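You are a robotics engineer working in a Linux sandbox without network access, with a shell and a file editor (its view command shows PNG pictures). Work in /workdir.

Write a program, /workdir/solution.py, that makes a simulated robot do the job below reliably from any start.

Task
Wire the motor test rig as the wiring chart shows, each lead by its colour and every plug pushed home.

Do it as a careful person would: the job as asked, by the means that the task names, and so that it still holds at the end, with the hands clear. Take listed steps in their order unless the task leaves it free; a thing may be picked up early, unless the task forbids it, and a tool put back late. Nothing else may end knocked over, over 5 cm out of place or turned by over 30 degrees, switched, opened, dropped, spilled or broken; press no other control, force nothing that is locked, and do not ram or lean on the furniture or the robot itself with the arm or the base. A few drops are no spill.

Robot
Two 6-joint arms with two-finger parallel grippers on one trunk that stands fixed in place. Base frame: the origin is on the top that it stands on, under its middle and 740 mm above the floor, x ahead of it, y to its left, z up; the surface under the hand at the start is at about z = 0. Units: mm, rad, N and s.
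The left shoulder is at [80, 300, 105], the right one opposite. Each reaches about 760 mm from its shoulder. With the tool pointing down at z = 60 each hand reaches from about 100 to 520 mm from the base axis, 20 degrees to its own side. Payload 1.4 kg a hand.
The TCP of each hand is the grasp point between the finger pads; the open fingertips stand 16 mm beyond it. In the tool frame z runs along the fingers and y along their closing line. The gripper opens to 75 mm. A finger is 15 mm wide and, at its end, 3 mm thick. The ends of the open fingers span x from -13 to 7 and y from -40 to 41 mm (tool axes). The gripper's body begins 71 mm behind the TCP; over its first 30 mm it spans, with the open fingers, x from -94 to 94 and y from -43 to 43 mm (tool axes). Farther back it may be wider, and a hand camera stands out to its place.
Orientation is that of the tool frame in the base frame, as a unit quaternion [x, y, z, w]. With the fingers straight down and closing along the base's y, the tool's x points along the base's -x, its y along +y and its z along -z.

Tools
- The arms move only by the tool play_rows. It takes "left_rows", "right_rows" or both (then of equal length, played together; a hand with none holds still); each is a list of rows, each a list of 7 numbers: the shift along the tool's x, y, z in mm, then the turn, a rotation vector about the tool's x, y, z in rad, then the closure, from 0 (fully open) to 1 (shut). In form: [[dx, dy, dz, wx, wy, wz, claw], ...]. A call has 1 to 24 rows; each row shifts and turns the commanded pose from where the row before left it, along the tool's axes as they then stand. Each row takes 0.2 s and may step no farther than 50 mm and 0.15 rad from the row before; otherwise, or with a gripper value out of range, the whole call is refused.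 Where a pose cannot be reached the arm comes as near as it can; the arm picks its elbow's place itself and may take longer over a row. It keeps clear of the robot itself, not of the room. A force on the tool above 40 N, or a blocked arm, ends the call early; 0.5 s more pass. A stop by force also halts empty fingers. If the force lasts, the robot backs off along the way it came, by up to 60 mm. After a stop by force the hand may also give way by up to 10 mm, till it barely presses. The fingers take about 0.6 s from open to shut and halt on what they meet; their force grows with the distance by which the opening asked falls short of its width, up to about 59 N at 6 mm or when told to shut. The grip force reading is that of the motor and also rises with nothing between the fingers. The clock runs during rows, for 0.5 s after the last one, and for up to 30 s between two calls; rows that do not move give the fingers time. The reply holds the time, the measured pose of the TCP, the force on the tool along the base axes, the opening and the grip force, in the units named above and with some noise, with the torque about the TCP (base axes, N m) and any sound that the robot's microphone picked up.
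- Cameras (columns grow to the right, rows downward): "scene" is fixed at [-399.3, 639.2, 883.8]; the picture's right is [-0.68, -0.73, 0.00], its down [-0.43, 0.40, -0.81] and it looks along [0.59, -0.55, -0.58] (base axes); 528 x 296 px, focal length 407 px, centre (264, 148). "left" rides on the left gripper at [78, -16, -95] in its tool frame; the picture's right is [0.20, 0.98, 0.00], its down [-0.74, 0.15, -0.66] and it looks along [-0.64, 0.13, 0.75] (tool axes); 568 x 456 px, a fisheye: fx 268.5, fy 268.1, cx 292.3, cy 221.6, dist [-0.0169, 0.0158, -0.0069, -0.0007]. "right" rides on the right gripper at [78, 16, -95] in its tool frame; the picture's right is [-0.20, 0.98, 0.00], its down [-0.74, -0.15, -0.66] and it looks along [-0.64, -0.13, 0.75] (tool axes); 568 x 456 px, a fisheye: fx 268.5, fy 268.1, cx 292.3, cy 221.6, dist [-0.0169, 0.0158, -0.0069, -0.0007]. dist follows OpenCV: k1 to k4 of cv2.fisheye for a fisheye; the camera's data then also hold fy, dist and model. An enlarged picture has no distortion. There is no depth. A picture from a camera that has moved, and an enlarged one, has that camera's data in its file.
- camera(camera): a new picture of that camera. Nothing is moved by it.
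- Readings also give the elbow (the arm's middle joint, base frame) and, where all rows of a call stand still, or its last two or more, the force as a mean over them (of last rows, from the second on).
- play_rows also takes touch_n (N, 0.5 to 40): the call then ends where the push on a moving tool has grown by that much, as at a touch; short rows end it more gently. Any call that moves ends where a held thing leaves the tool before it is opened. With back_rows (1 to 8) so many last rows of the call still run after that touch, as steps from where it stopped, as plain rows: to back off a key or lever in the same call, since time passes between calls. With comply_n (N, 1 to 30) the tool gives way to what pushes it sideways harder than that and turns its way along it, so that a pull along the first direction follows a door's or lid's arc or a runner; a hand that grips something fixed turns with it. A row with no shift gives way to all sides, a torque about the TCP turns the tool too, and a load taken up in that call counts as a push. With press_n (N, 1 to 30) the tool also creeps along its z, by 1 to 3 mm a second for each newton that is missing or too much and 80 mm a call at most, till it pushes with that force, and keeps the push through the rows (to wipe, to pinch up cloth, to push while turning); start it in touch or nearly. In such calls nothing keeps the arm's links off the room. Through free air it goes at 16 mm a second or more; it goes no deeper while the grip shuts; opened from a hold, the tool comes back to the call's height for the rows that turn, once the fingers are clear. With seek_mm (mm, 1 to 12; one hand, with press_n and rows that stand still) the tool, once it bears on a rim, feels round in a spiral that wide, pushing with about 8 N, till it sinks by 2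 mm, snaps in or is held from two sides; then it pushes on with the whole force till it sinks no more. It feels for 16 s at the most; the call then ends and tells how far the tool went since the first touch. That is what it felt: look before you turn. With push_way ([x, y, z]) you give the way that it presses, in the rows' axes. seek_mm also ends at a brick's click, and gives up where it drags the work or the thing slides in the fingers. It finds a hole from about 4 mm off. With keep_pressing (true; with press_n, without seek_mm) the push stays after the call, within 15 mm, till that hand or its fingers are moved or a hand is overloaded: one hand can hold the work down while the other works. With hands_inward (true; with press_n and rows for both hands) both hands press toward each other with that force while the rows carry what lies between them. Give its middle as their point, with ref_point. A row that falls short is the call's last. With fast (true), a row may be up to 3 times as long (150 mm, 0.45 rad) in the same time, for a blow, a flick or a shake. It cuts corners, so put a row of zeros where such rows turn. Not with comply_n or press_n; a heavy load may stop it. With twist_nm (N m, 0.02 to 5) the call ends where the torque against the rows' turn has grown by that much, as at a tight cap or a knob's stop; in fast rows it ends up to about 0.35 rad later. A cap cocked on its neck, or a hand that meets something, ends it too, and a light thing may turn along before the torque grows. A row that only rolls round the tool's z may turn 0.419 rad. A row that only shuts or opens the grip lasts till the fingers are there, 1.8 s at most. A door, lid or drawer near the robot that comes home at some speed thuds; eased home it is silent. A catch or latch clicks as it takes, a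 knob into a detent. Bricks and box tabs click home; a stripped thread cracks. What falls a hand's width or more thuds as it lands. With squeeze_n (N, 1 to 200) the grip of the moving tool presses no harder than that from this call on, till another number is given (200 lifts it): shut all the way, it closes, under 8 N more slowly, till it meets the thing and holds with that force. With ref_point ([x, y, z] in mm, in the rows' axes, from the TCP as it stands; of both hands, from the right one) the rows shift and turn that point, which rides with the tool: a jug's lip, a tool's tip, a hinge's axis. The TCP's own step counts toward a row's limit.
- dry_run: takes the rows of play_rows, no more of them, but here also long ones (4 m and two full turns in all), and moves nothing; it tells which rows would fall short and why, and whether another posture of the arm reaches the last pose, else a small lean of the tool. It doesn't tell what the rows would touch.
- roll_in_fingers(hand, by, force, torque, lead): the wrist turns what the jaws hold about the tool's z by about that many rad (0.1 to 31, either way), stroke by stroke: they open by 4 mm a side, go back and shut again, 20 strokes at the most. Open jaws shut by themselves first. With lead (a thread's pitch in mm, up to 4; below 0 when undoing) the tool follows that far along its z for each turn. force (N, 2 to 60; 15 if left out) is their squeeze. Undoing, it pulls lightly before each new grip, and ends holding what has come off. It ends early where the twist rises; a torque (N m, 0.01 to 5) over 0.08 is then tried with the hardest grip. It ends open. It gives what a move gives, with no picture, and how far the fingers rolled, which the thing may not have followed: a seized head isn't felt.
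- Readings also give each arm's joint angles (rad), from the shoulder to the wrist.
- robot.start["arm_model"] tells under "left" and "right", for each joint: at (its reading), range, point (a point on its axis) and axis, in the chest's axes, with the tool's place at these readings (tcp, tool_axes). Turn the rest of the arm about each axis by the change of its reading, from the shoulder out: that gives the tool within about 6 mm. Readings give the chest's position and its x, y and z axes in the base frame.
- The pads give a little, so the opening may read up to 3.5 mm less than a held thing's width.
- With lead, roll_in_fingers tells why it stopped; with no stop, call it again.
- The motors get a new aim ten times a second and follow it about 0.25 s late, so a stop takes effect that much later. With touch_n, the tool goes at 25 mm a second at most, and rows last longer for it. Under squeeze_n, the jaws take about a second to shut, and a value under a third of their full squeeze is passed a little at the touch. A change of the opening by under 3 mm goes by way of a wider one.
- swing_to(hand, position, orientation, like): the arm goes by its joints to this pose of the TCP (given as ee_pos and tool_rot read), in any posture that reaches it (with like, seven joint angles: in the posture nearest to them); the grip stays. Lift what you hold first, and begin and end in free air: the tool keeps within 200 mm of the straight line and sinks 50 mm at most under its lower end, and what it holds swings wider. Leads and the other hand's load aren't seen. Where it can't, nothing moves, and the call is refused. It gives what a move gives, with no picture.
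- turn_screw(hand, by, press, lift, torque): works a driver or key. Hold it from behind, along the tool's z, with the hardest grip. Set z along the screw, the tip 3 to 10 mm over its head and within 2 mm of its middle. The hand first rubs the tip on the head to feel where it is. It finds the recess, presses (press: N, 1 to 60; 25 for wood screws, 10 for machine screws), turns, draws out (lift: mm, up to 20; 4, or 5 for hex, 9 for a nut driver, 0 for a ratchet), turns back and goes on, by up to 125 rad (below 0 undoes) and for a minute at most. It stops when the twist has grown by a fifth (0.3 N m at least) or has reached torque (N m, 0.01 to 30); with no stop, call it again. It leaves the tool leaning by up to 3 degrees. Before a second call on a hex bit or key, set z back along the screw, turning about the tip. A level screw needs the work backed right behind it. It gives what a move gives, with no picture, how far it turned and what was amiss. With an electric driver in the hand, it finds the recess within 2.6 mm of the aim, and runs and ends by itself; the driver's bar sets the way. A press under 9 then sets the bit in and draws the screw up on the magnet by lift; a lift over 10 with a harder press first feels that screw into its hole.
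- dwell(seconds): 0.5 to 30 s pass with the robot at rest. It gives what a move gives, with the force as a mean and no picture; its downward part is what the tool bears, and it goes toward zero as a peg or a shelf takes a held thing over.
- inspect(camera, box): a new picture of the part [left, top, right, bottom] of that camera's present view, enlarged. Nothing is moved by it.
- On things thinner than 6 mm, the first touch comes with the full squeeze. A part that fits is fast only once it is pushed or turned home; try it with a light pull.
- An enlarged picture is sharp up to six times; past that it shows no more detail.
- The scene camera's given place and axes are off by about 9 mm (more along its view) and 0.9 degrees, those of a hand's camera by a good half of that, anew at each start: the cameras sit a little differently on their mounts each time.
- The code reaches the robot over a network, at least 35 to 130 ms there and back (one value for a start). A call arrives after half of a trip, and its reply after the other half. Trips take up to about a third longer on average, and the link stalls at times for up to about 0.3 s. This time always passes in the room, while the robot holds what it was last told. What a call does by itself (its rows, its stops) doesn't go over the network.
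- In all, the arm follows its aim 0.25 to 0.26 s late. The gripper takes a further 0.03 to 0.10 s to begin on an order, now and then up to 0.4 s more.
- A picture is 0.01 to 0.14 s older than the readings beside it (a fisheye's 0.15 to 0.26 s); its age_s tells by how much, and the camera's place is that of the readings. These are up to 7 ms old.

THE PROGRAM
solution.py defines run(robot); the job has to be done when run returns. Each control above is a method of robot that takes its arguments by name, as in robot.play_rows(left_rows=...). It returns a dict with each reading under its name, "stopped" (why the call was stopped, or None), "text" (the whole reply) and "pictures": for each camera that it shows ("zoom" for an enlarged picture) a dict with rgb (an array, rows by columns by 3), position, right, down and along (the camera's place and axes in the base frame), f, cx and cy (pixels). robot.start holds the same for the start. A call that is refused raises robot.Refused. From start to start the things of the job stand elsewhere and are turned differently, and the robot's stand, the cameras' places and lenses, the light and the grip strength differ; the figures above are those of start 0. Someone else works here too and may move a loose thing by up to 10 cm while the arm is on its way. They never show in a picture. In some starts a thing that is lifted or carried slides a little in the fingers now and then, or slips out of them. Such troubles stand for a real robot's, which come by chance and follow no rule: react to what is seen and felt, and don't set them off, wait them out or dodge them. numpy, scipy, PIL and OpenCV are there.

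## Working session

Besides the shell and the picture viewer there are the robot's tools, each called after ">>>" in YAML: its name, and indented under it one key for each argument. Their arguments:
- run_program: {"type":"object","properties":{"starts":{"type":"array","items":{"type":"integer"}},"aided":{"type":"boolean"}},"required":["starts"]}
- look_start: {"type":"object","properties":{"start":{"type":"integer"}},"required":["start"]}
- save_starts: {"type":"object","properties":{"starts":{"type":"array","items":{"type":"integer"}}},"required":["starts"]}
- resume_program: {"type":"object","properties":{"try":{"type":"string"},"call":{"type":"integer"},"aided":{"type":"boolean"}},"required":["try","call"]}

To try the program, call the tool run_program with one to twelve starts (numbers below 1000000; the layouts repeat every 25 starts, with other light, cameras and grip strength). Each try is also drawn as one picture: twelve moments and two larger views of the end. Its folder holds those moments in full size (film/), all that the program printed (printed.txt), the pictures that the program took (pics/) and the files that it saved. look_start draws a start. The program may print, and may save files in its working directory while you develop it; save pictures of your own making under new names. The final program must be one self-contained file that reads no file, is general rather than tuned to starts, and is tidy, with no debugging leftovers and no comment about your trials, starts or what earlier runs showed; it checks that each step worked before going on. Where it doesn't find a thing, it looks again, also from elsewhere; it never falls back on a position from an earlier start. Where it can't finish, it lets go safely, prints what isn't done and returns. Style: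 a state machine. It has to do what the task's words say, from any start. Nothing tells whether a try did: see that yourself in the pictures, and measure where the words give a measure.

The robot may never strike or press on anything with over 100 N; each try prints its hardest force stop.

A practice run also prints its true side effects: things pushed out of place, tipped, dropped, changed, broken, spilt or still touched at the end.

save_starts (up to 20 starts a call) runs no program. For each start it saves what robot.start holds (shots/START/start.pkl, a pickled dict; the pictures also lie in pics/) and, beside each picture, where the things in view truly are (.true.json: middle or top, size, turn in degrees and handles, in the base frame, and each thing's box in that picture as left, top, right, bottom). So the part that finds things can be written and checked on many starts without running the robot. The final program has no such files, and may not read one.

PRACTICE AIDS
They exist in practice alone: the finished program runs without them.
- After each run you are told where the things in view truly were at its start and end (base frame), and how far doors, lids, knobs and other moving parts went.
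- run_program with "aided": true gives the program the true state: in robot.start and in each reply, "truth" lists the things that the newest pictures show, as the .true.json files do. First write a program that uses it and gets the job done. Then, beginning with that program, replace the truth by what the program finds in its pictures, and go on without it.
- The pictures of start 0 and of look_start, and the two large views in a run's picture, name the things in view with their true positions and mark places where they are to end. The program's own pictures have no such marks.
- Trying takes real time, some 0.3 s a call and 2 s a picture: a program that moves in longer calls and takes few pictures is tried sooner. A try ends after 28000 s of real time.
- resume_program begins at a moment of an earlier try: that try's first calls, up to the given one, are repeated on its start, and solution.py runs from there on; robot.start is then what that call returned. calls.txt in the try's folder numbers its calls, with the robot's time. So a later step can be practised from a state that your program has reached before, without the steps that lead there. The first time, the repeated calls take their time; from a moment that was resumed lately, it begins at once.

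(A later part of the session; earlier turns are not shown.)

View /workdir/tmp/scenes0.png

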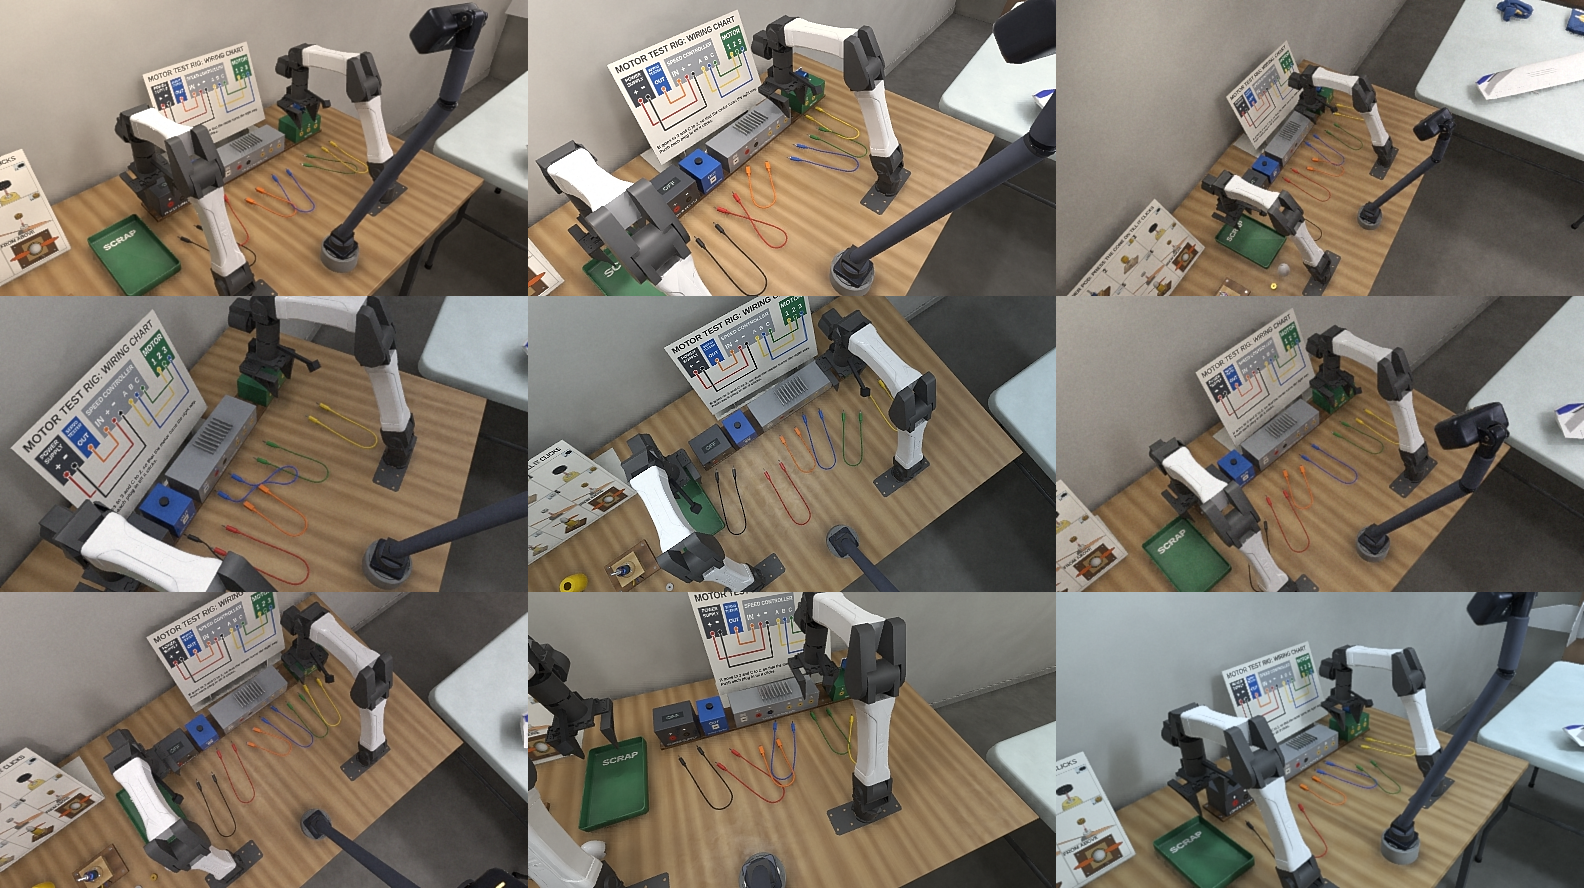

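View /workdir/tmp/s0.png

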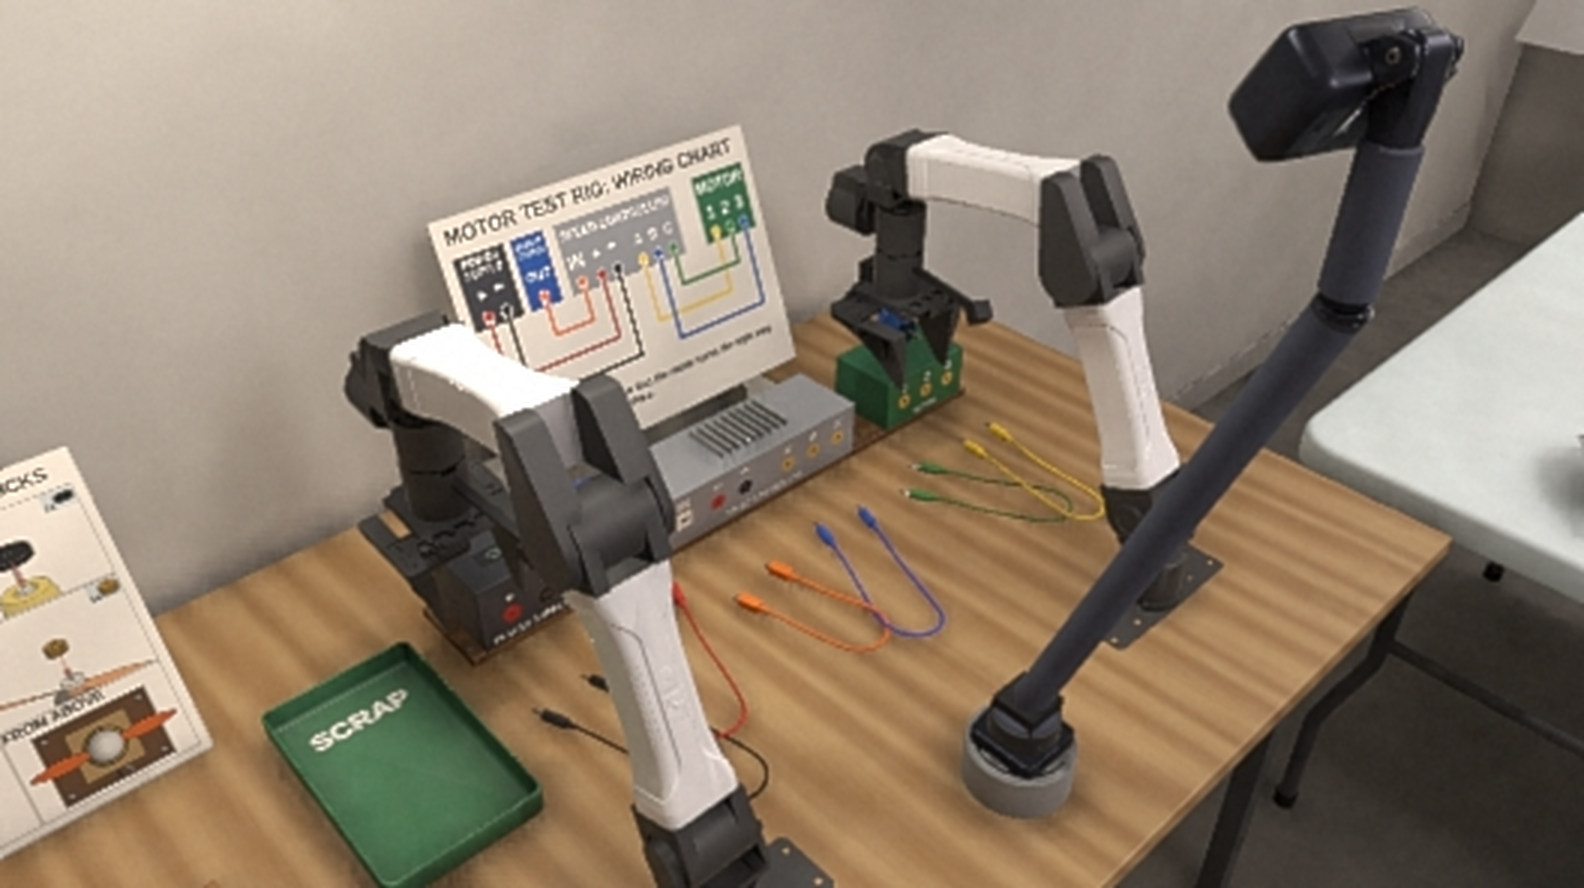

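View /workdir/tmp/scenes1.png

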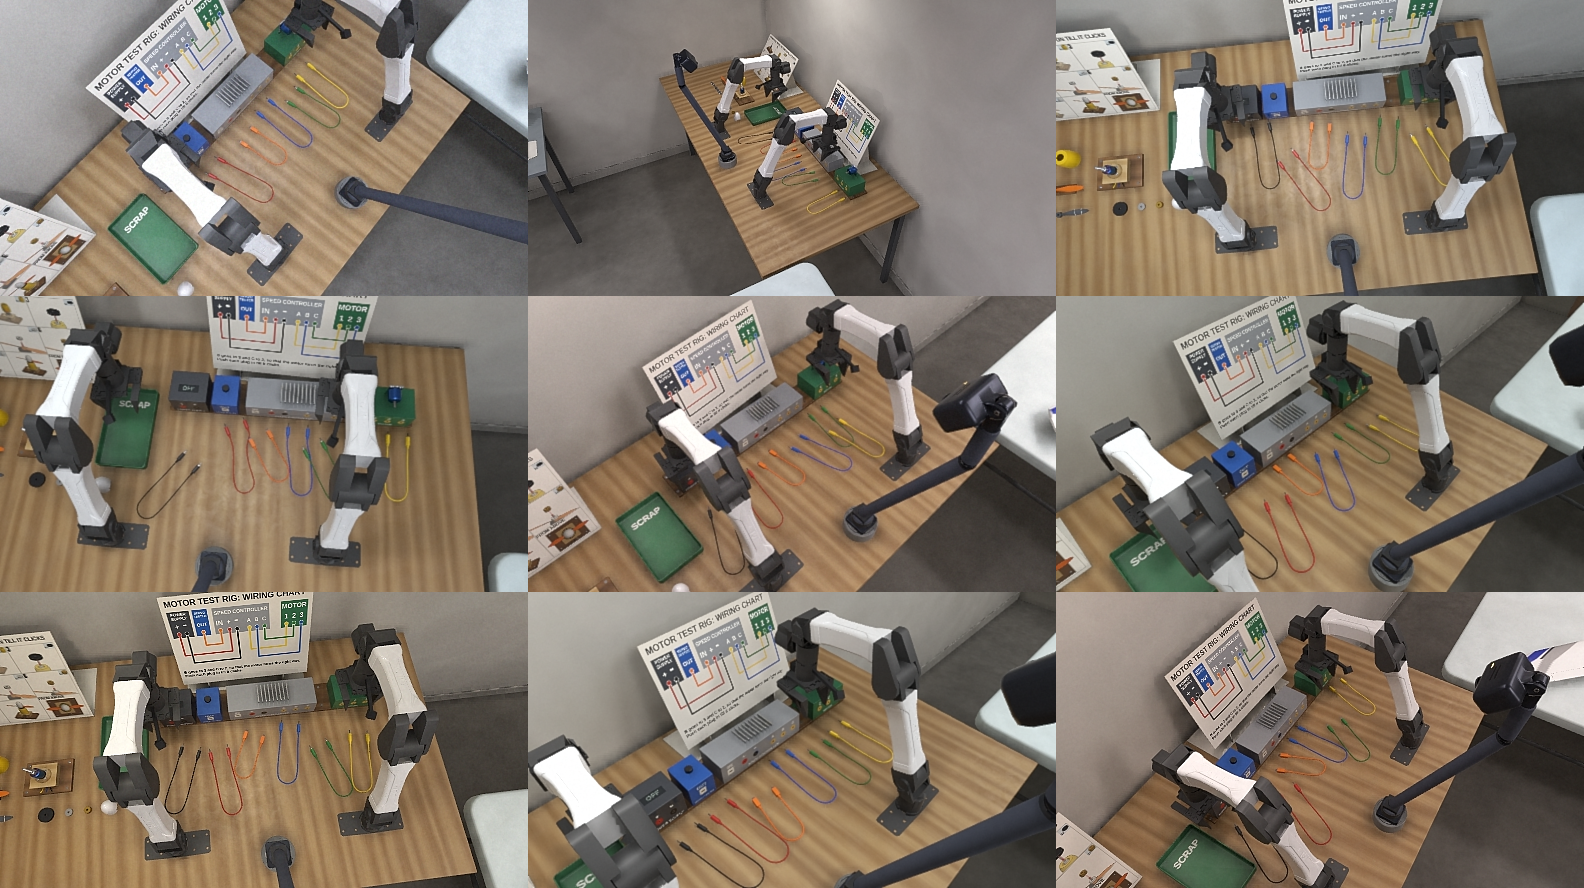

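View /workdir/tmp/scenes2.png

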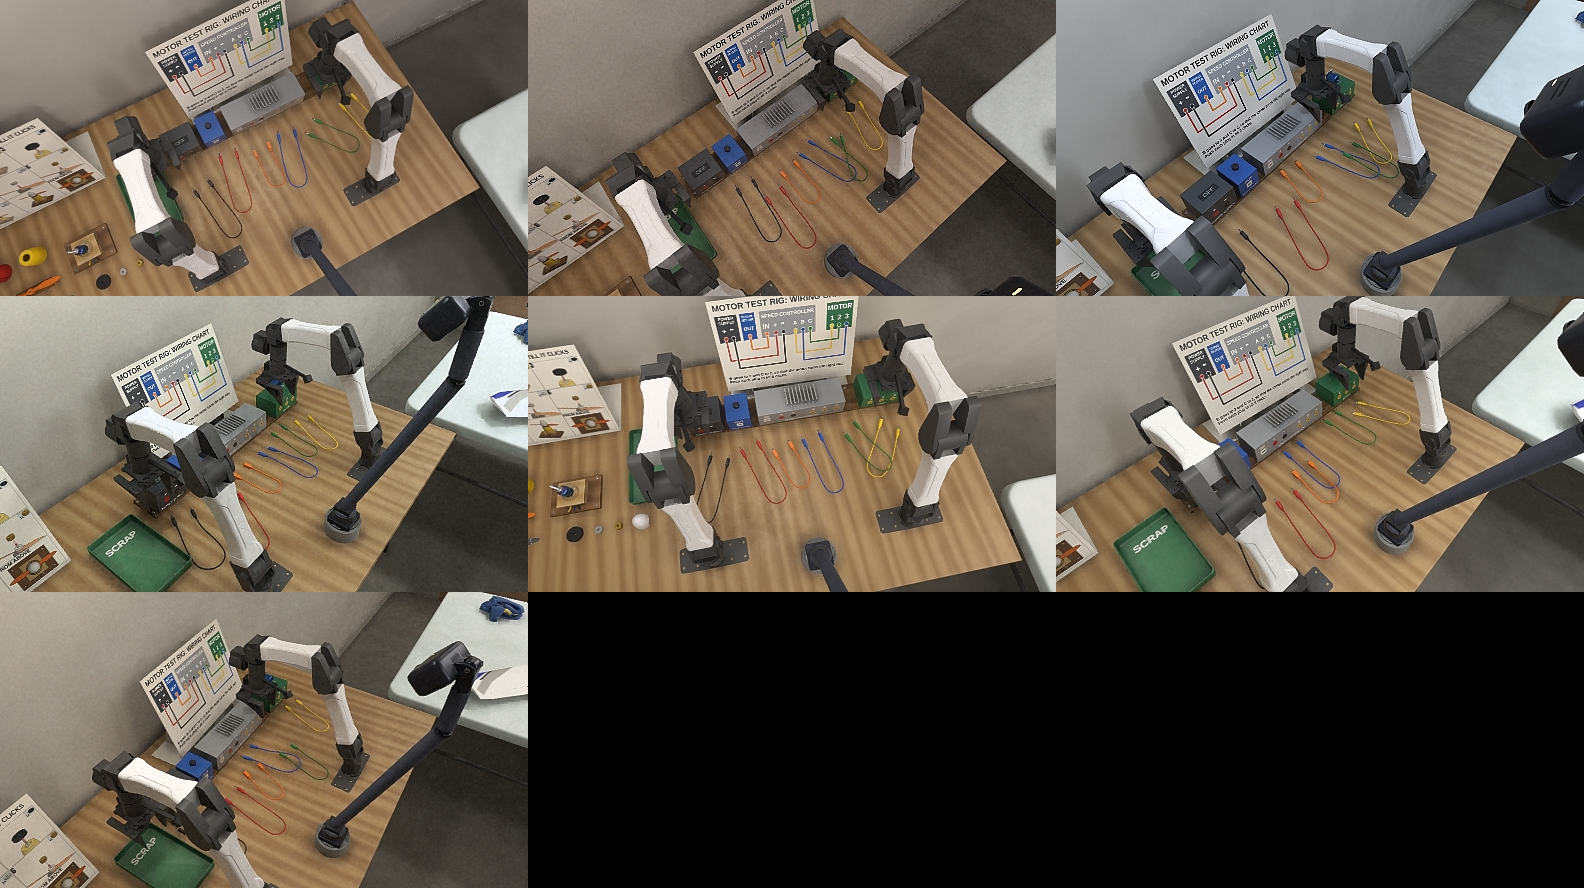

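```bash
cd /workdir; python3 -c "
import json,pickle,numpy as np
for s in range(25):
    d=pickle.load(open(f'shots/{s}/start.pkl','rb'))
    T={}
    for c in ['scene','left','right']:
        for t in json.load(open(f'shots/{s}/pics/000_{c}.true.json'))['things']:
            T[(t['name'],tuple(t['centre']))]=t
    print('==',s,d['left_ee_pos'],d['right_ee_pos'],d['chest position'], d['pictures']['scene']['position'],d['pictures']['scene']['f'],d['pictures']['left']['f'],d['pictures']['right']['f'])
    print('   ',' | '.join(f\"{k[0][:3]} {int(k[1][0])},{int(k[1][1])},{int(k[1][2])} {t.get('yaw')}\" for k,t in sorted(T.items(),key=lambda kt:-kt[0][1][1]) if 'plug' in k[0]))
    o=[(k,t) for k,t in T.items() if 'plug' not in k[0] and 'lead' not in k[0]]
    if o: print('   ',o)
"
```

```text
== 0 [397.1, 298.0, 132.4] [398.4, -297.9, 130.7] [0.0, -0.0, 105.0] [-399.3  639.2  883.8] 406.6 268.5 268.5
    bla 335,275,6 -69.0 | bla 341,216,6 -70.0 | red 415,137,6 -107.0 | red 396,80,6 -109.0 | ora 327,34,6 -74.0 | ora 343,-24,6 -76.0 | blu 359,-104,6 -107.0 | blu 348,-161,6 -109.0 | yel 355,-356,6 -96.0 | yel 357,-408,6 -98.0
== 1 [399.9, 297.6, 108.2] [398.6, -298.1, 130.6] [0.0, -0.2, 105.0] [-122.6  392.9  827.1] 352.3 268.5 268.5
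    bla 348,162,6 -97.0 | bla 341,102,6 -97.0 | red 377,59,6 108.0 | red 375,3,6 72.0 | ora 415,-90,6 -131.0 | ora 382,-141,6 -128.0 | blu 339,-217,6 -66.0 | blu 358,-273,6 -69.0 | yel 421,-405,6 -92.0 | yel 421,-465,6 -91.0
== 2 [397.9, 297.7, 131.5] [398.3, -298.2, 131.1] [-0.1, -0.1, 105.1] [-185.1  763.4 1523.6] 406.6 268.5 268.5
    bla 347,175,6 -97.0 | bla 340,116,6 -97.0 | red 400,2,6 -96.0 | red 394,-58,6 -96.0 | ora 336,-99,6 -76.0 | ora 339,-153,7 -73.0 | blu 417,-217,6 -102.0 | blu 406,-275,6 -105.0 | yel 384,-449,6 -75.0 | yel 399,-507,6 -75.0
== 3 [397.0, 297.9, 132.4] [399.1, -297.7, 130.9] [-0.1, 0.0, 105.1] [ 98.7 396.4 890.7] 404.3 268.5 268.5
    bla 416,197,6 -86.0 | red 348,137,6 -87.0 | bla 420,137,6 -86.0 | red 352,77,6 -87.0 | blu 416,7,6 -95.0 | ora 340,6,6 -100.0 | ora 329,-53,6 -100.0 | blu 411,-53,6 -95.0 | yel 311,-321,6 -100.0 | yel 301,-380,6 -100.0
== 4 [398.8, 297.7, 122.1] [398.9, -297.7, 130.7] [-0.0, -0.1, 105.1] [ 163.    70.6 1050.3] 310.5 268.5 268.5
    bla 413,223,6 -114.0 | bla 389,168,6 -114.0 | red 318,80,6 -94.0 | red 314,20,6 -94.0 | ora 386,-33,6 -95.0 | ora 381,-93,6 -95.0 | blu 408,-141,6 -109.0 | blu 388,-198,6 -109.0 | yel 360,-384,6 -94.0 | yel 357,-444,6 -94.0
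== 5 [398.4, 297.7, 131.2] [398.7, -297.7, 130.7] [0.1, -0.1, 105.0] [-222.   451.3 1163. ] 406.6 268.5 268.5
    bla 323,224,6 -126.0 | bla 288,175,6 -126.0 | red 345,111,6 -110.0 | red 324,55,6 -110.0 | ora 378,3,6 -119.0 | ora 349,-49,6 -119.0 | blu 381,-91,6 -83.0 | blu 388,-151,6 -83.0 | yel 351,-350,6 -86.0 | yel 355,-410,6 -86.0
== 6 [397.4, 297.9, 123.7] [400.0, -298.0, 130.7] [0.1, -0.0, 105.0] [ 125.6  125.8 1010.4] 279.3 268.5 268.5
    bla 355,240,6 -102.0 | bla 342,181,6 -102.0 | red 404,116,6 -103.0 | red 391,58,6 -103.0 | ora 357,1,6 -58.0 | ora 389,-50,6 -58.0 | blu 404,-96,6 -74.0 | blu 420,-153,6 -74.0 | yel 411,-306,6 -101.0 | yel 400,-365,6 -101.0
== 7 [398.9, 298.0, 128.7] [399.2, -298.1, 130.9] [-0.0, -0.1, 105.3] [-83.3 -28.8 627. ] 240.4 268.5 268.5
    bla 383,139,6 -71.0 | bla 403,82,6 -71.0 | red 326,34,6 -57.0 | red 358,-17,6 -57.0 | ora 335,-96,6 -90.0 | ora 343,-155,6 -89.0 | blu 417,-167,6 -111.0 | blu 392,-222,6 -105.0 | yel 355,-423,6 -122.0 | yel 331,-477,6 -119.0
== 8 [398.0, 297.8, 131.5] [398.1, -298.0, 130.6] [-0.1, -0.0, 104.9] [-370.1  741.4  814.7] 406.6 268.5 268.5
    bla 377,203,6 -101.0 | bla 365,144,6 -101.0 | red 347,102,6 -115.0 | red 321,47,6 -115.0 | ora 381,-30,6 -90.0 | ora 380,-90,6 -90.0 | blu 400,-133,6 -79.0 | blu 409,-193,6 -78.0 | yel 382,-368,6 -70.0 | yel 403,-425,6 -70.0
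== 9 [398.4, 297.7, 132.1] [399.2, -297.8, 130.8] [0.1, -0.1, 105.0] [ 155.8  248.6 1013.7] 309.8 268.5 268.5
    bla 376,359,6 -90.0 | bla 376,299,6 -90.0 | red 373,253,6 -76.0 | red 388,194,6 -76.0 | ora 364,104,6 -83.0 | ora 371,44,6 -83.0 | blu 395,-9,6 -89.0 | blu 396,-69,6 -89.0 | yel 380,-203,6 -90.0 | yel 380,-263,6 -90.0
== 10 [398.9, 297.5, 131.7] [399.0, -297.8, 130.7] [0.2, -0.1, 104.9] [ -445.6 -1646.7  1544.2] 406.6 268.5 268.5
    bla 325,125,6 -104.0 | bla 310,66,6 -104.0 | red 399,49,6 -82.0 | red 407,-10,6 -82.0 | ora 373,-79,6 -95.0 | ora 368,-138,6 -95.0 | blu 341,-186,6 -91.0 | blu 340,-246,6 -91.0 | yel 407,-468,6 -85.0 | yel 412,-528,6 -85.0
== 11 [398.6, 297.5, 131.5] [398.6, -297.7, 130.9] [0.0, -0.0, 105.1] [ 129.7   24.2 1030.4] 318.7 268.5 268.5
    bla 412,259,6 -80.0 | bla 422,200,6 -80.0 | red 288,172,6 -57.0 | red 320,122,6 -57.0 | ora 405,59,6 -100.0 | ora 394,0,6 -100.0 | blu 353,-54,6 -101.0 | blu 341,-113,6 -101.0 | yel 327,-273,6 -67.0 | yel 350,-328,6 -67.0
== 12 [399.7, 297.2, 109.2] [397.5, -298.3, 130.9] [-0.1, 0.1, 105.1] [  39.1 -139.7 1087.7] 369.8 268.5 268.5
    bla 302,139,6 -125.0 | bla 267,89,6 -125.0 | red 393,10,6 -64.0 | red 419,-44,6 -64.0 | ora 357,-71,6 -58.0 | ora 389,-122,6 -58.0 | blu 407,-175,6 -91.0 | blu 406,-235,6 -90.0 | yel 406,-478,6 -92.0 | yel 403,-538,6 -92.0
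== 13 [398.6, 298.5, 131.8] [398.6, -298.0, 130.7] [0.1, 0.1, 105.2] [-239.6  492.  1142.9] 406.6 268.5 268.5
    bla 338,307,6 -113.0 | bla 314,252,6 -113.0 | red 372,184,6 -97.0 | red 365,124,6 -97.0 | ora 360,77,6 -78.0 | ora 373,18,6 -78.0 | blu 337,-47,6 -71.0 | blu 356,-103,6 -71.0 | yel 300,-190,6 -75.0 | yel 311,-254,6 -81.0
== 14 [397.0, 297.7, 132.5] [399.0, -297.7, 130.8] [0.0, -0.1, 105.0] [-101.4  369.2  831.5] 359.4 268.5 268.5
    bla 398,231,6 -87.0 | bla 401,171,6 -87.0 | red 345,81,6 -113.0 | red 321,25,6 -113.0 | ora 417,-23,6 -90.0 | ora 417,-83,6 -90.0 | blu 365,-137,6 -122.0 | blu 333,-188,6 -122.0 | yel 322,-354,6 -84.0 | yel 328,-413,6 -84.0
== 15 [396.0, 297.9, 128.3] [400.0, -298.1, 130.3] [-0.2, -0.1, 104.9] [ 27.6  45.1 990.7] 314.7 268.5 268.5
    bla 360,277,6 -109.0 | bla 340,220,6 -109.0 | red 329,180,6 -81.0 | red 338,121,6 -83.0 | ora 386,60,6 -113.0 | ora 362,5,6 -113.0 | blu 405,-65,6 -101.0 | blu 394,-124,6 -101.0 | yel 340,-291,6 -98.0 | yel 332,-351,6 -98.0
== 16 [399.0, 298.0, 123.8] [397.0, -298.0, 131.0] [0.0, 0.1, 105.1] [-129.6  327.8  850.6] 386.4 268.5 268.5
    bla 373,183,6 -78.0 | bla 385,124,6 -78.0 | red 381,86,6 -83.0 | red 389,26,6 -83.0 | ora 341,-20,6 -100.0 | ora 330,-79,6 -100.0 | blu 405,-143,6 -91.0 | blu 404,-203,6 -91.0 | yel 365,-352,6 -86.0 | yel 370,-412,6 -86.0
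== 17 [398.6, 297.8, 131.2] [398.3, -297.4, 131.0] [0.1, 0.1, 104.8] [ -86.6  559.2 1173.3] 406.6 268.5 268.5
    bla 373,273,6 -114.0 | bla 349,218,6 -114.0 | red 323,114,6 -113.0 | red 299,59,6 -113.0 | ora 377,34,6 -66.0 | ora 401,-21,6 -66.0 | blu 413,-87,6 -88.0 | blu 415,-147,6 -88.0 | yel 417,-367,6 -106.0 | yel 401,-425,6 -106.0
== 18 [398.0, 297.7, 125.7] [400.0, -298.1, 130.2] [-0.2, -0.1, 105.1] [ 144.    81.5 1039.4] 294.9 268.5 268.5
    bla 320,262,6 -80.0 | bla 330,203,6 -80.0 | red 391,133,6 -100.0 | red 380,74,6 -100.0 | ora 348,14,6 -90.0 | ora 353,-44,6 -95.0 | blu 366,-90,6 -108.0 | blu 354,-151,6 -104.0 | yel 363,-355,6 -77.0 | yel 377,-414,6 -77.0
== 19 [398.0, 297.3, 132.1] [397.3, -298.3, 130.7] [-0.0, -0.1, 105.1] [  64.5  141.3 1016.1] 303.0 268.5 268.5
    bla 381,119,6 -98.0 | red 295,60,6 -93.0 | bla 373,60,6 -98.0 | red 292,0,6 -93.0 | ora 330,-35,6 -89.0 | ora 331,-95,6 -89.0 | blu 344,-131,6 -71.0 | blu 363,-188,6 -71.0 | yel 381,-379,6 -100.0 | yel 366,-437,6 -105.0
== 20 [397.4, 297.9, 131.4] [399.6, -298.0, 130.1] [-0.0, -0.0, 105.0] [-70.4 353.1 878. ] 344.2 268.5 268.5
    bla 367,191,6 -97.0 | bla 359,132,6 -97.0 | red 331,19,6 -113.0 | red 308,-36,6 -113.0 | ora 410,-92,6 -104.0 | ora 396,-150,6 -104.0 | blu 362,-215,6 -78.0 | blu 373,-274,6 -78.0 | yel 348,-411,6 -122.0 | yel 322,-458,6 -125.0
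== 21 [398.6, 298.1, 128.5] [398.5, -297.7, 130.6] [0.0, -0.1, 104.9] [-272.   711.8  941.2] 406.6 268.5 268.5
    bla 398,270,6 -113.0 | bla 374,215,6 -113.0 | red 332,134,6 -115.0 | red 307,79,6 -115.0 | ora 368,22,6 -86.0 | ora 372,-38,6 -86.0 | blu 372,-112,6 -82.0 | blu 360,-154,6 -79.0 | yel 373,-330,6 -112.0 | yel 350,-386,6 -112.0
== 22 [398.0, 297.8, 133.8] [397.7, -298.2, 130.8] [0.0, 0.2, 104.9] [-12.6  77.1 984.3] 314.1 268.5 268.5
    bla 360,283,6 -110.0 | bla 339,227,6 -110.0 | red 361,175,6 -71.0 | red 381,118,6 -71.0 | ora 336,70,6 -70.0 | ora 356,13,6 -70.0 | blu 359,-32,6 -78.0 | blu 372,-91,6 -78.0 | yel 383,-304,6 -120.0 | yel 337,-350,6 -116.0
== 23 [397.3, 297.9, 131.8] [399.4, -297.9, 130.4] [-0.1, -0.1, 104.9] [-102.6  378.8  816.2] 312.2 268.5 268.5
    bla 334,290,6 -103.0 | bla 320,232,6 -103.0 | red 289,152,6 -99.0 | red 279,93,6 -99.0 | ora 329,48,6 -95.0 | blu 409,15,6 -91.0 | ora 321,-12,6 -94.0 | blu 411,-45,6 -92.0 | yel 365,-285,6 -63.0 | yel 393,-338,6 -63.0
== 24 [398.1, 297.6, 131.3] [398.4, -298.1, 130.9] [0.0, -0.0, 104.9] [-155.3  659.3 1085.2] 406.6 268.5 268.5
    bla 406,201,6 -88.0 | bla 408,141,6 -88.0 | red 349,37,6 -99.0 | red 340,-22,6 -99.0 | ora 355,-87,6 -111.0 | ora 333,-143,6 -111.0 | blu 399,-153,6 -80.0 | blu 409,-212,6 -80.0 | yel 403,-464,6 -109.0 | yel 384,-521,6 -109.0
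```

```bash
mkdir -p /workdir/dev; cd /workdir; cat > dev/base.py <<'EOF'
import numpy as np, pickle, time
from scipy.spatial.transform import Rotation as Rot

R_DOWN = np.array([[-1.,0,0],[0,1,0],[0,0,-1]])
def ori(yaw=0., pitch=0., roll=0.):
    """yaw about z (deg), pitch: fingers forward (deg)"""
    return Rot.from_euler('z',yaw,degrees=True).as_matrix() @ Rot.from_euler('x',roll,degrees=True).as_matrix() @ Rot.from_euler('y',-pitch,degrees=True).as_matrix() @ R_DOWN
def ypr(R):
    z,x,y = Rot.from_matrix(R@R_DOWN.T).as_euler('ZXY',degrees=True)
    return np.round([z,-y,x],2)

class Rig:
    def __init__(s, robot):
        s.r=robot; s.last=robot.start; s.log=[]
        s.cmd={h:[np.array(robot.start[h+'_ee_pos'],float), Rot.from_quat(robot.start[h+'_tool_rot']).as_matrix()] for h in ('left','right')}
        s.claw={h:1-robot.start[h+'_gripper_width']/75 for h in ('left','right')}
    def pose(s,h):
        return np.array(s.last[h+'_ee_pos'],float), Rot.from_quat(s.last[h+'_tool_rot']).as_matrix()
    def rows(s,h,p,R,claw,step=40,astep=0.12,n=None):
        p0,R0=s.cmd[h]
        rv=Rot.from_matrix(R0.T@R).as_rotvec()
        if n is None: n=max(1,int(np.ceil(max(np.linalg.norm(p-p0)/step,np.linalg.norm(rv)/astep))))
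        rows=[];Rc=R0
        for i in range(n):
            rows.append([float(v) for v in (*(Rc.T@(p-p0)/n),*(rv/n),claw)])
            Rc=Rc@Rot.from_rotvec(rv/n).as_matrix()
        return rows
    def go(s,h,p=None,R=None,claw=None,step=40,hold=0,n=None,**kw):
        p=s.cmd[h][0] if p is None else np.array(p,float)
        R=s.cmd[h][1] if R is None else R
        claw=s.claw[h] if claw is None else claw
        rows=s.rows(h,p,R,claw,step,n=n)+[[0,0,0,0,0,0,claw]]*hold
        for i in range(0,len(rows),24):
            t0=time.time()
            s.last=s.r.play_rows(**{h+'_rows':rows[i:i+24]},**kw)
        s.cmd[h]=[p,R]; s.claw[h]=claw
        pm,Rm=s.pose(h)
        print(f"t={s.last['t']} {h} cmd {np.round(p,1)} {ypr(R)} got {pm} {ypr(Rm)} F {s.last[h+'_contact_force']} w {s.last[h+'_gripper_width']} g {s.last[h+'_gripper_force']} stop {s.last['stopped']} pics {list(s.last.get('pictures',{}))} real {time.time()-t0:.1f}")
        return s.last
    def snap(s,h,tag=''):
        r=s.r.camera(camera=h); s.log.append((tag,'cam',h,r,s.last if 'truth' in s.last else {k:v for k,v in s.last.items() if k!='pictures'})); return r
    def zoom(s,h,box,tag=''):
        r=s.r.inspect(camera=h,box=box); s.log.append((tag,'zoom',h,r,{k:v for k,v in s.last.items() if k!='pictures'})); return r
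    def save(s):
        pickle.dump(s.log,open('log.pkl','wb'))
EOF
cat > dev/e1.py <<'EOF'
def run(robot):
    g=Rig(robot)
    r=g.go('right',hold=2); print(r['text']); print(r.keys())
    for i in range(3): g.go('right',hold=1)
    g.go('right',[330,-330,130],ori(0,0),hold=2)
    r=g.snap('right'); print(r['text'],r.keys())
    r=g.zoom('right',[200,100,400,260]); print(r['text'],r.keys(),{k:(v.shape if k=='rgb' else v) for k,v in r['pictures']['zoom'].items()})
    for y in (-380,-250,-120,0,120):
        g.go('right',[370,y,70],ori(0,15),hold=2)
        g.snap('right')
        g.zoom('right',[170,100,410,280])
    g.go('right',[330,0,200],ori(0,25),hold=2)
    g.snap('right')
    g.zoom('right',[170,100,410,280])
    g.go('right',[300,-150,150],ori(0,-25),hold=2)
    g.snap('right')
    g.zoom('right',[170,100,410,280])
    g.go('right',[330,-250,100],ori(0,0),claw=1-11/75,hold=5)
    g.snap('right')
    g.go('right',claw=1,hold=5)
    g.snap('right')
    g.zoom('right',[200,130,400,290])
    g.go('left',[330,200,100],ori(0,0),claw=1-11/75,hold=5)
    g.snap('left')
    g.go('left',claw=1,hold=5)
    g.snap('left')
    g.zoom('left',[200,130,400,290])
    r=g.snap('scene')
    g.zoom('scene',[130,30,280,140])
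    g.save()
EOF
cat dev/base.py dev/e1.py > solution.py
```

```text
(no output)
```

>>> run_program:
  starts: [0]
  aided: true

```text
start 0: the program ran to its end; ended at 31 s after 40 calls; force stops 0; side effects: none; picture: runs/004_start0/film.png
truly, at the start (base frame, mm): red lead middle [291.0, 144.0, 4.0]; red plug middle [415.0, 137.0, 6.0], turned -107.0 degrees; red plug middle [396.0, 80.0, 6.0], turned -109.0 degrees; black lead middle [224.0, 207.0, 3.0]; black plug middle [335.0, 275.0, 6.0], turned -69.0 degrees; black plug middle [341.0, 216.0, 6.0], turned -70.0 degrees; orange lead middle [252.0, -19.0, 4.0]; orange plug middle [327.0, 34.0, 6.0], turned -74.0 degrees; orange plug middle [343.0, -24.0, 6.0], turned -76.0 degrees; yellow lead middle [247.0, -370.0, 4.0]; yellow plug middle [355.0, -356.0, 6.0], turned -96.0 degrees; yellow plug middle [357.0, -408.0, 6.0], turned -98.0 degrees; blue lead middle [244.0, -95.0, 5.0]; blue plug middle [359.0, -104.0, 6.0], turned -107.0 degrees; blue plug middle [348.0, -161.0, 6.0], turned -109.0 degrees; green lead middle [260.0, -315.0, 3.0]
truly, at the end (base frame, mm): red lead middle [291.0, 144.0, 4.0]; red plug middle [415.0, 137.0, 6.0], turned -107.0 degrees; red plug middle [396.0, 80.0, 6.0], turned -109.0 degrees; black lead middle [224.0, 207.0, 3.0]; black plug middle [335.0, 275.0, 6.0], turned -69.0 degrees; black plug middle [341.0, 216.0, 6.0], turned -70.0 degrees; orange lead middle [252.0, -19.0, 4.0]; orange plug middle [327.0, 34.0, 6.0], turned -74.0 degrees; orange plug middle [343.0, -24.0, 6.0], turned -76.0 degrees; yellow lead middle [247.0, -370.0, 4.0]; yellow plug middle [355.0, -356.0, 6.0], turned -96.0 degrees; yellow plug middle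 [357.0, -408.0, 6.0], turned -98.0 degrees; blue lead middle [244.0, -95.0, 5.0]; blue plug middle [359.0, -104.0, 6.0], turned -107.0 degrees; blue plug middle [348.0, -161.0, 6.0], turned -109.0 degrees; green lead middle [260.0, -315.0, 3.0]
ics [] real 0.6
t=4.4 right cmd [ 398.4 -297.9  130.7] [-0.23  0.11  0.11] got [ 398.4 -297.8  130.7] [-0.23  0.11  0.11] F [-0.1, 0.5, -0.6] w 75.0 g 0.1 stop None pics [] real 0.7
t=5.9 right cmd [ 330. -330.  130.] [-0. -0.  0.] got [ 330.9 -330.   129.9] [-0.34 -0.11  0.11] F [2.6, -0.2, 0.4] w 75.0 g 0.0 stop None pics [] real 1.0
taken dict_keys(['stopped', 'text', 'taken', 'truth', 'pictures'])
2.49 times; it has an f, cx and cy of its own dict_keys(['stopped', 'text', '2.49 times; it has an f, cx and cy of its own', 'truth', 'pictures']) {'position': array([ 252.5, -313.2,  224.2]), 'right': array([ 0.2089,  0.978 , -0.0013]), 'down': array([ 0.7394, -0.157 ,  0.6548]), 'along': array([ 0.6401, -0.1377, -0.7558]), 'f': 668.6, 'cx': 259.6, 'cy': 407.0, 'age_s': 0.219, 'rgb': (568, 568, 3)}
t=7.8 right cmd [ 370. -380.   70.] [-0. 15.  0.] got [ 369.5 -381.7   70.4] [ 0.1  14.82 -0.13] F [2.7, -1.4, 1.0] w 75.0 g 0.0 stop None pics [] real 1.2
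t=10.0 right cmd [ 370. -250.   70.] [-0. 15.  0.] got [ 367.7 -249.6   71. ] [ 0.48 15.06  0.17] F [-2.4, 0.2, -0.7] w 75.0 g 0.0 stop None pics [] real 1.2
t=12.1 right cmd [ 370. -120.   70.] [-0. 15.  0.] got [ 368.  -119.6   69.5] [ 0.48 14.95  0.17] F [-2.8, -1.3, -0.8] w 75.0 g 0.2 stop None pics [] real 1.1
t=14.1 right cmd [370.   0.  70.] [-0. 15.  0.] got [367.4   1.1  70.9] [ 0.37 14.93  0.18] F [-3.3, -2.7, -0.6] w 75.0 g 0.0 stop None pics [] real 1.1
t=15.9 right cmd [370. 120.  70.] [-0. 15.  0.] got [373.9 106.2  66.5] [ 0.23 16.21  1.59] F [0.3, 0.6, -2.8] w 75.0 g 0.1 stop None pics [] real 1.0
t=18.3 right cmd [330.   0. 200.] [-0. 25.  0.] got [324.9 -20.1 197.3] [-0.04 24.96  0.36] F [2.6, 3.4, 1.0] w 75.0 g 0.1 stop None pics [] real 1.9
t=20.1 right cmd [ 300. -150.  150.] [ -0. -25.   0.] got [312.8 -87.7 176.2] [0.01 3.78 0.34] F [2.4, 1.2, 3.1] w 75.0 g 0.1 stop None pics [] real 1.1
t=22.8 right cmd [ 330. -250.  100.] [-0. -0.  0.] got [ 363.2 -187.8  143.1] [-0.14 28.24  0.39] F [2.4, 0.3, 1.3] w 10.9 g 0.1 stop None pics [] real 1.7
t=25.0 right cmd [ 330. -250.  100.] [-0. -0.  0.] got [ 363.3 -188.5  143.8] [ 0.03 28.6   0.58] F [1.3, 0.8, 0.5] w 0.0 g 45.1 stop None pics [] real 1.3
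t=27.7 left cmd [330. 200. 100.] [-0. -0.  0.] got [329.4 199.4  99.4] [-0.34 -0.11 -0.34] F [1.8, 0.6, 0.7] w 10.9 g 0.1 stop None pics [] real 2.1
t=30.0 left cmd [330. 200. 100.] [-0. -0.  0.] got [329.6 199.6  99.4] [ 0.   -0.11 -0.34] F [0.7, -0.5, -0.5] w 0.0 g 45.4 stop None pics [] real 1.3
```

```bash
cd /workdir; ls -R runs/004_start0; cat runs/004_start0/printed.txt | head -40; cat runs/004_start0/calls.txt
```

```text
runs/004_start0:
calls.txt
film
film.png
log.pkl
pics
printed.txt
solution.py

runs/004_start0/film:
00_0s.png
01_6s.png
02_6s.png
03_12s.png
04_18s.png
05_18s.png
06_25s.png
07_25s.png
08_30s.png
09_30s.png
10_30s.png
11_31s.png

runs/004_start0/pics:
000_left.json
000_left.png
000_right.json
000_right.png
000_scene.json
000_scene.png
007_right.json
007_right.png
008_zoom.json
008_zoom.png
010_right.json
010_right.png
011_zoom.json
011_zoom.png
013_right.json
013_right.png
014_zoom.json
014_zoom.png
017_right.json
017_right.png
018_zoom.json
018_zoom.png
020_right.json
020_right.png
021_zoom.json
021_zoom.png
023_right.json
023_right.png
024_zoom.json
024_zoom.png
027_right.json
027_right.png
028_zoom.json
028_zoom.png
030_right.json
030_right.png
031_zoom.json
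031_zoom.png
033_right.json
033_right.png
036_right.json
036_right.png
037_zoom.json
037_zoom.png
039_left.json
039_left.png
041_left.json
041_left.png
043_zoom.json
043_zoom.png
044_scene.json
044_scene.png
045_zoom.json
045_zoom.png
t=1.2 right cmd [ 398.4 -297.9  130.7] [-0.23  0.11  0.11] got [ 398.4 -297.8  130.7] [-0.23  0.11  0.11] F [-1.3, 0.6, -0.4] w 75.0 g 0.0 stop None pics [] real 1.0
t: 1.2
left_ee_pos: [397.1, 297.9, 132.4]
left_tool_rot: [-0.001, 1.0, -0.001, -0.002]
left_contact_force: [0.7, -0.4, 0.4]
left_mean force: [-0.18, -0.04, 0.3]
left_ft_torque: [-0.01, 0.04, -0.01]
left_gripper_width: 75.0
left_gripper_force: 0.1
left_joint angles: [0.003, 0.436, 0.0, 1.264, 1.447, 1.569, 0.007]
left_elbow: [191.0, 299.2, 343.8]
right_ee_pos: [398.4, -297.8, 130.7]
right_tool_rot: [0.002, 1.0, 0.001, 0.001]
right_contact_force: [-1.3, 0.6, -0.4]
right_mean force: [-0.17, 0.13, 0.06]
right_ft_torque: [0.05, 0.0, 0.01]
right_gripper_width: 75.0
right_gripper_force: 0.0
right_joint angles: [0.005, 0.435, 0.0, 1.271, 1.435, 1.569, 0.007]
right_elbow: [191.1, -299.0, 345.1]
right joints allow a turn about the tool's z of: [2.094, -2.094]
chest position: [0.0, -0.0, 105.0]
chest axes: [[1.0, 0.0, 0.0], [0.0, 1.0, 0.0], [0.0, 0.0, 1.0]]
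dict_keys(['stopped', 'text', 't', 'left_ee_pos', 'left_tool_rot', 'left_contact_force', 'left_mean force', 'left_ft_torque', 'left_gripper_width', 'left_gripper_force', 'left_joint angles', 'left_elbow', 'right_ee_pos', 'right_tool_rot', 'right_contact_force', 'right_mean force', 'right_ft_torque', 'right_gripper_width', 'right_gripper_force', 'right_joint angles', 'right_elbow', "right joints allow a turn about the tool's z of", 'chest position', 'chest axes', 'truth', 'pictures'])
t=2.3 right cmd [ 398.4 -297.9  130.7] [-0.23  0.11  0.11] got [ 398.4 -297.8  130.7] [-0.23  0.11  0.11] F [-0.5, 0.1, 0.2] w 75.0 g 0.0 stop None pics [] real 0.8
t=3.4 right cmd [ 398.4 -297.9  130.7] [-0.23  0.11  0.11] got [ 398.4 -297.8  130.7] [-0.23  0.11  0.11] F [-0.3, 0.7, 0.0] w 75.0 g 0.1 stop None pics [] real 0.6
t=4.4 right cmd [ 398.4 -297.9  130.7] [-0.23  0.11  0.11] got [ 398.4 -297.8  130.7] [-0.23  0.11  0.11] F [-0.1, 0.5, -0.6] w 75.0 g 0.1 stop None pics [] real 0.7
t=5.9 right cmd [ 330. -330.  130.] [-0. -0.  0.] got [ 330.9 -330.   129.9] [-0.34 -0.11  0.11] F [2.6, -0.2, 0.4] w 75.0 g 0.0 stop None pics [] real 1.0
taken dict_keys(['stopped', 'text', 'taken', 'truth', 'pictures'])
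2.49 times; it has an f, cx and cy of its own dict_keys(['stopped', 'text', '2.49 times; it has an f, cx and cy of its own', 'truth', 'pictures']) {'position': array([ 252.5, -313.2,  224.2]), 'right': array([ 0.2089,  0.978 , -0.0013]), 'down': array([ 0.7394, -0.157 ,  0.6548]), 'along': array([ 0.6401, -0.1377, -0.7558]), 'f': 668.6, 'cx': 259.6, 'cy': 407.0, 'age_s': 0.219, 'rgb': (568, 568, 3)}
t=7.8 right cmd [ 370. -380.   70.] [-0. 15.  0.] got [ 369.5 -381.7   70.4] [ 0.1  14.82 -0.13] F [2.7, -1.4, 1.0] w 75.0 g 0.0 stop None pics [] real 1.2
t=10.0 right cmd [ 370. -250.   70.] [-0. 15.  0.] got [ 367.7 -249.6   71. ] [ 0.48 15.06  0.17] F [-2.4, 0.2, -0.7] w 75.0 g 0.0 stop None pics [] real 1.2
t=12.1 right cmd [ 370. -120.   70.] [-0. 15.  0.] got [ 368.  -119.6   69.5] [ 0.48 14.95  0.17] F [-2.8, -1.3, -0.8] w 75.0 g 0.2 stop None pics [] real 1.1
t=14.1 right cmd [370.   0.  70.] [-0. 15.  0.] got [367.4   1.1  70.9] [ 0.37 14.93  0.18] F [-3.3, -2.7, -0.6] w 75.0 g 0.0 stop None pics [] real 1.1
t=15.9 right cmd [370. 120.  70.] [-0. 15.  0.] got [373.9 106.2  66.5] [ 0.23 16.21  1.59] F [0.3, 0.6, -2.8] w 75.0 g 0.1 stop None pics [] real 1.0
t=18.3 right cmd [330.   0. 200.] [-0. 25.  0.] got [324.9 -20.1 197.3] [-0.04 24.96  0.36] F [2.6, 3.4, 1.0] w 75.0 g 0.1 stop None pics [] real 1.9
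t=20.1 right cmd [ 300. -150.  150.] [ -0. -25.   0.] got [312.8 -87.7 176.2] [0.01 3.78 0.34] F [2.4, 1.2, 3.1] w 75.0 g 0.1 stop None pics [] real 1.1
t=22.8 right cmd [ 330. -250.  100.] [-0. -0.  0.] got [ 363.2 -187.8  143.1] [-0.14 28.24  0.39] F [2.4, 0.3, 1.3] w 10.9 g 0.1 stop None pics [] real 1.7
t=25.0 right cmd [ 330. -250.  100.] [-0. -0.  0.] got [ 363.3 -188.5  143.8] [ 0.03 28.6   0.58] F [1.3, 0.8, 0.5] w 0.0 g 45.1 stop None pics [] real 1.3
t=27.7 left cmd [330. 200. 100.] [-0. -0.  0.] got [329.4 199.4  99.4] [-0.34 -0.11 -0.34] F [1.8, 0.6, 0.7] w 10.9 g 0.1 stop None pics [] real 2.1
1 1.2 s play_rows
2 2.3 s play_rows
3 3.4 s play_rows
4 4.4 s play_rows
5 5.9 s play_rows
6 6.0 s camera
7 6.2 s inspect
8 7.8 s play_rows
9 8.0 s camera
10 8.1 s inspect
11 10.0 s play_rows
12 10.2 s camera
13 10.3 s inspect
14 12.1 s play_rows
15 12.3 s camera
16 12.4 s inspect
17 14.1 s play_rows
18 14.2 s camera
19 14.4 s inspect
20 15.9 s play_rows
21 16.1 s camera
22 16.2 s inspect
23 18.3 s play_rows
24 18.4 s camera
25 18.6 s inspect
26 20.1 s play_rows
27 20.2 s camera
28 20.4 s inspect
29 22.8 s play_rows
30 22.9 s camera
31 25.0 s play_rows
32 25.1 s camera
33 25.3 s inspect
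34 27.7 s play_rows
35 27.9 s camera
36 30.0 s play_rows
37 30.1 s camera
38 30.2 s inspect
39 30.4 s camera
40 30.5 s inspect
```

View /workdir/runs/004_start0/film.png

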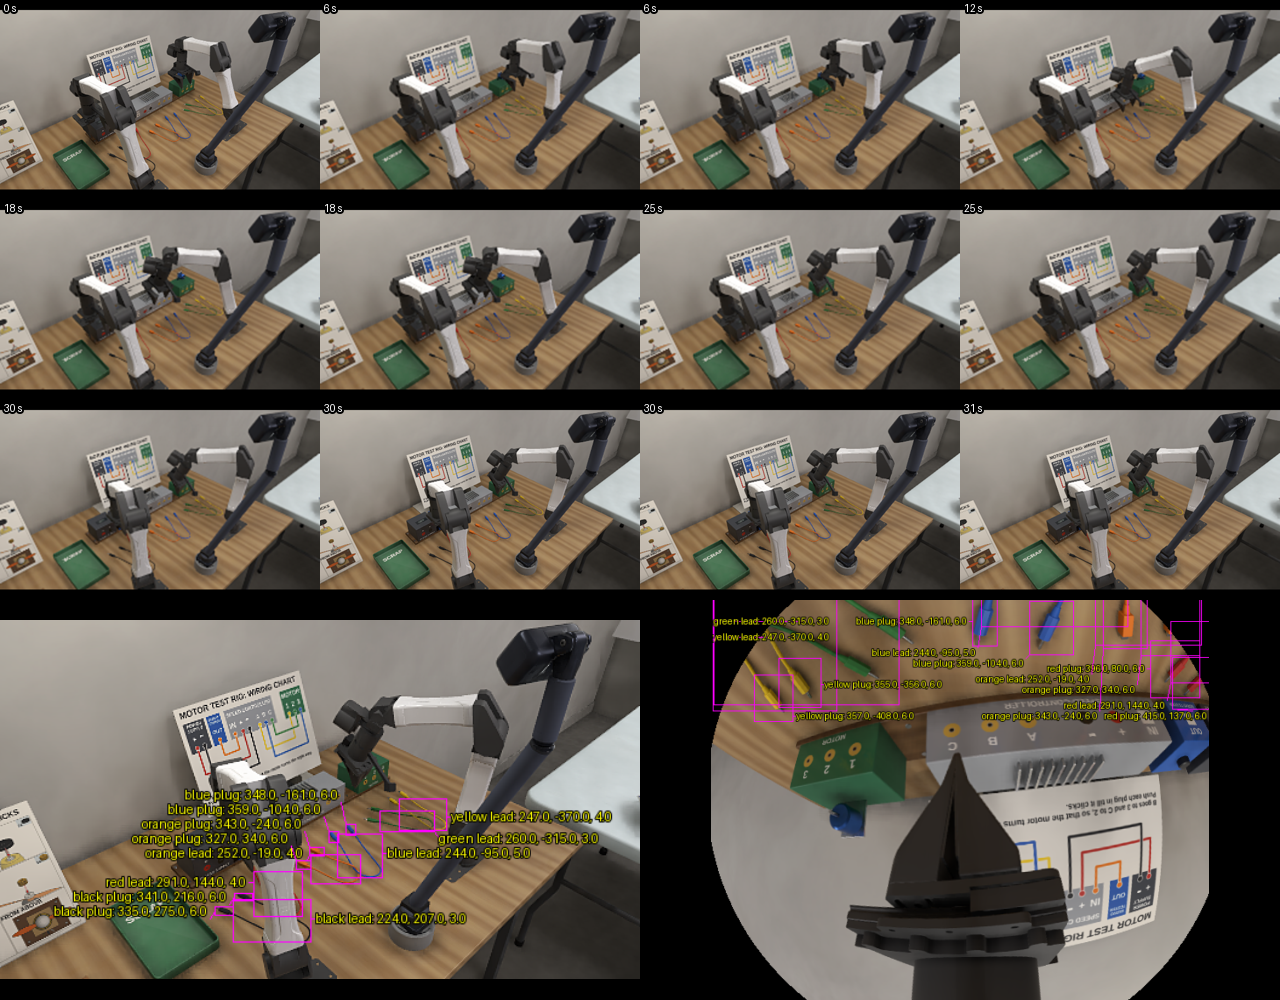

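```bash
cd /workdir; cat > dev/mont.py <<'EOF'
import sys
from PIL import Image, ImageDraw
def mont(files,out,cols=3,rot=True,scale=1.0):
    ims=[Image.open(f).convert('RGB') for f in files]
    ims=[i.rotate(180) if rot and 'scene' not in f else i for i,f in zip(ims,files)]
    if scale!=1: ims=[i.resize((int(i.width*scale),int(i.height*scale)),Image.LANCZOS) for i in ims]
    w=max(i.width for i in ims);h=max(i.height for i in ims)
    W=Image.new('RGB',(w*min(cols,len(ims)),h*((len(ims)+cols-1)//cols)))
    for k,(i,f) in enumerate(zip(ims,files)):
        ImageDraw.Draw(i).text((3,3),f.split('/')[-1],fill=(255,255,0))
        W.paste(i,((k%cols)*w,(k//cols)*h))
    W.save(out)
if __name__=='__main__':
    import argparse
    p=argparse.ArgumentParser();p.add_argument('out');p.add_argument('files',nargs='+');p.add_argument('-c',type=int,default=3);p.add_argument('-s',type=float,default=1);p.add_argument('-n',action='store_true')
    a=p.parse_args();mont(a.files,a.out,a.c,not a.n,a.s)
EOF
P=runs/004_start0/pics; python3 dev/mont.py tmp/a.png $P/010_right.png $P/013_right.png $P/017_right.png $P/020_right.png $P/023_right.png $P/027_right.png $P/033_right.png $P/039_left.png $P/041_left.png; python3 dev/mont.py tmp/b.png $P/011_zoom.png $P/014_zoom.png $P/018_zoom.png $P/021_zoom.png $P/024_zoom.png $P/045_zoom.png
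```

```text
(no output)
```

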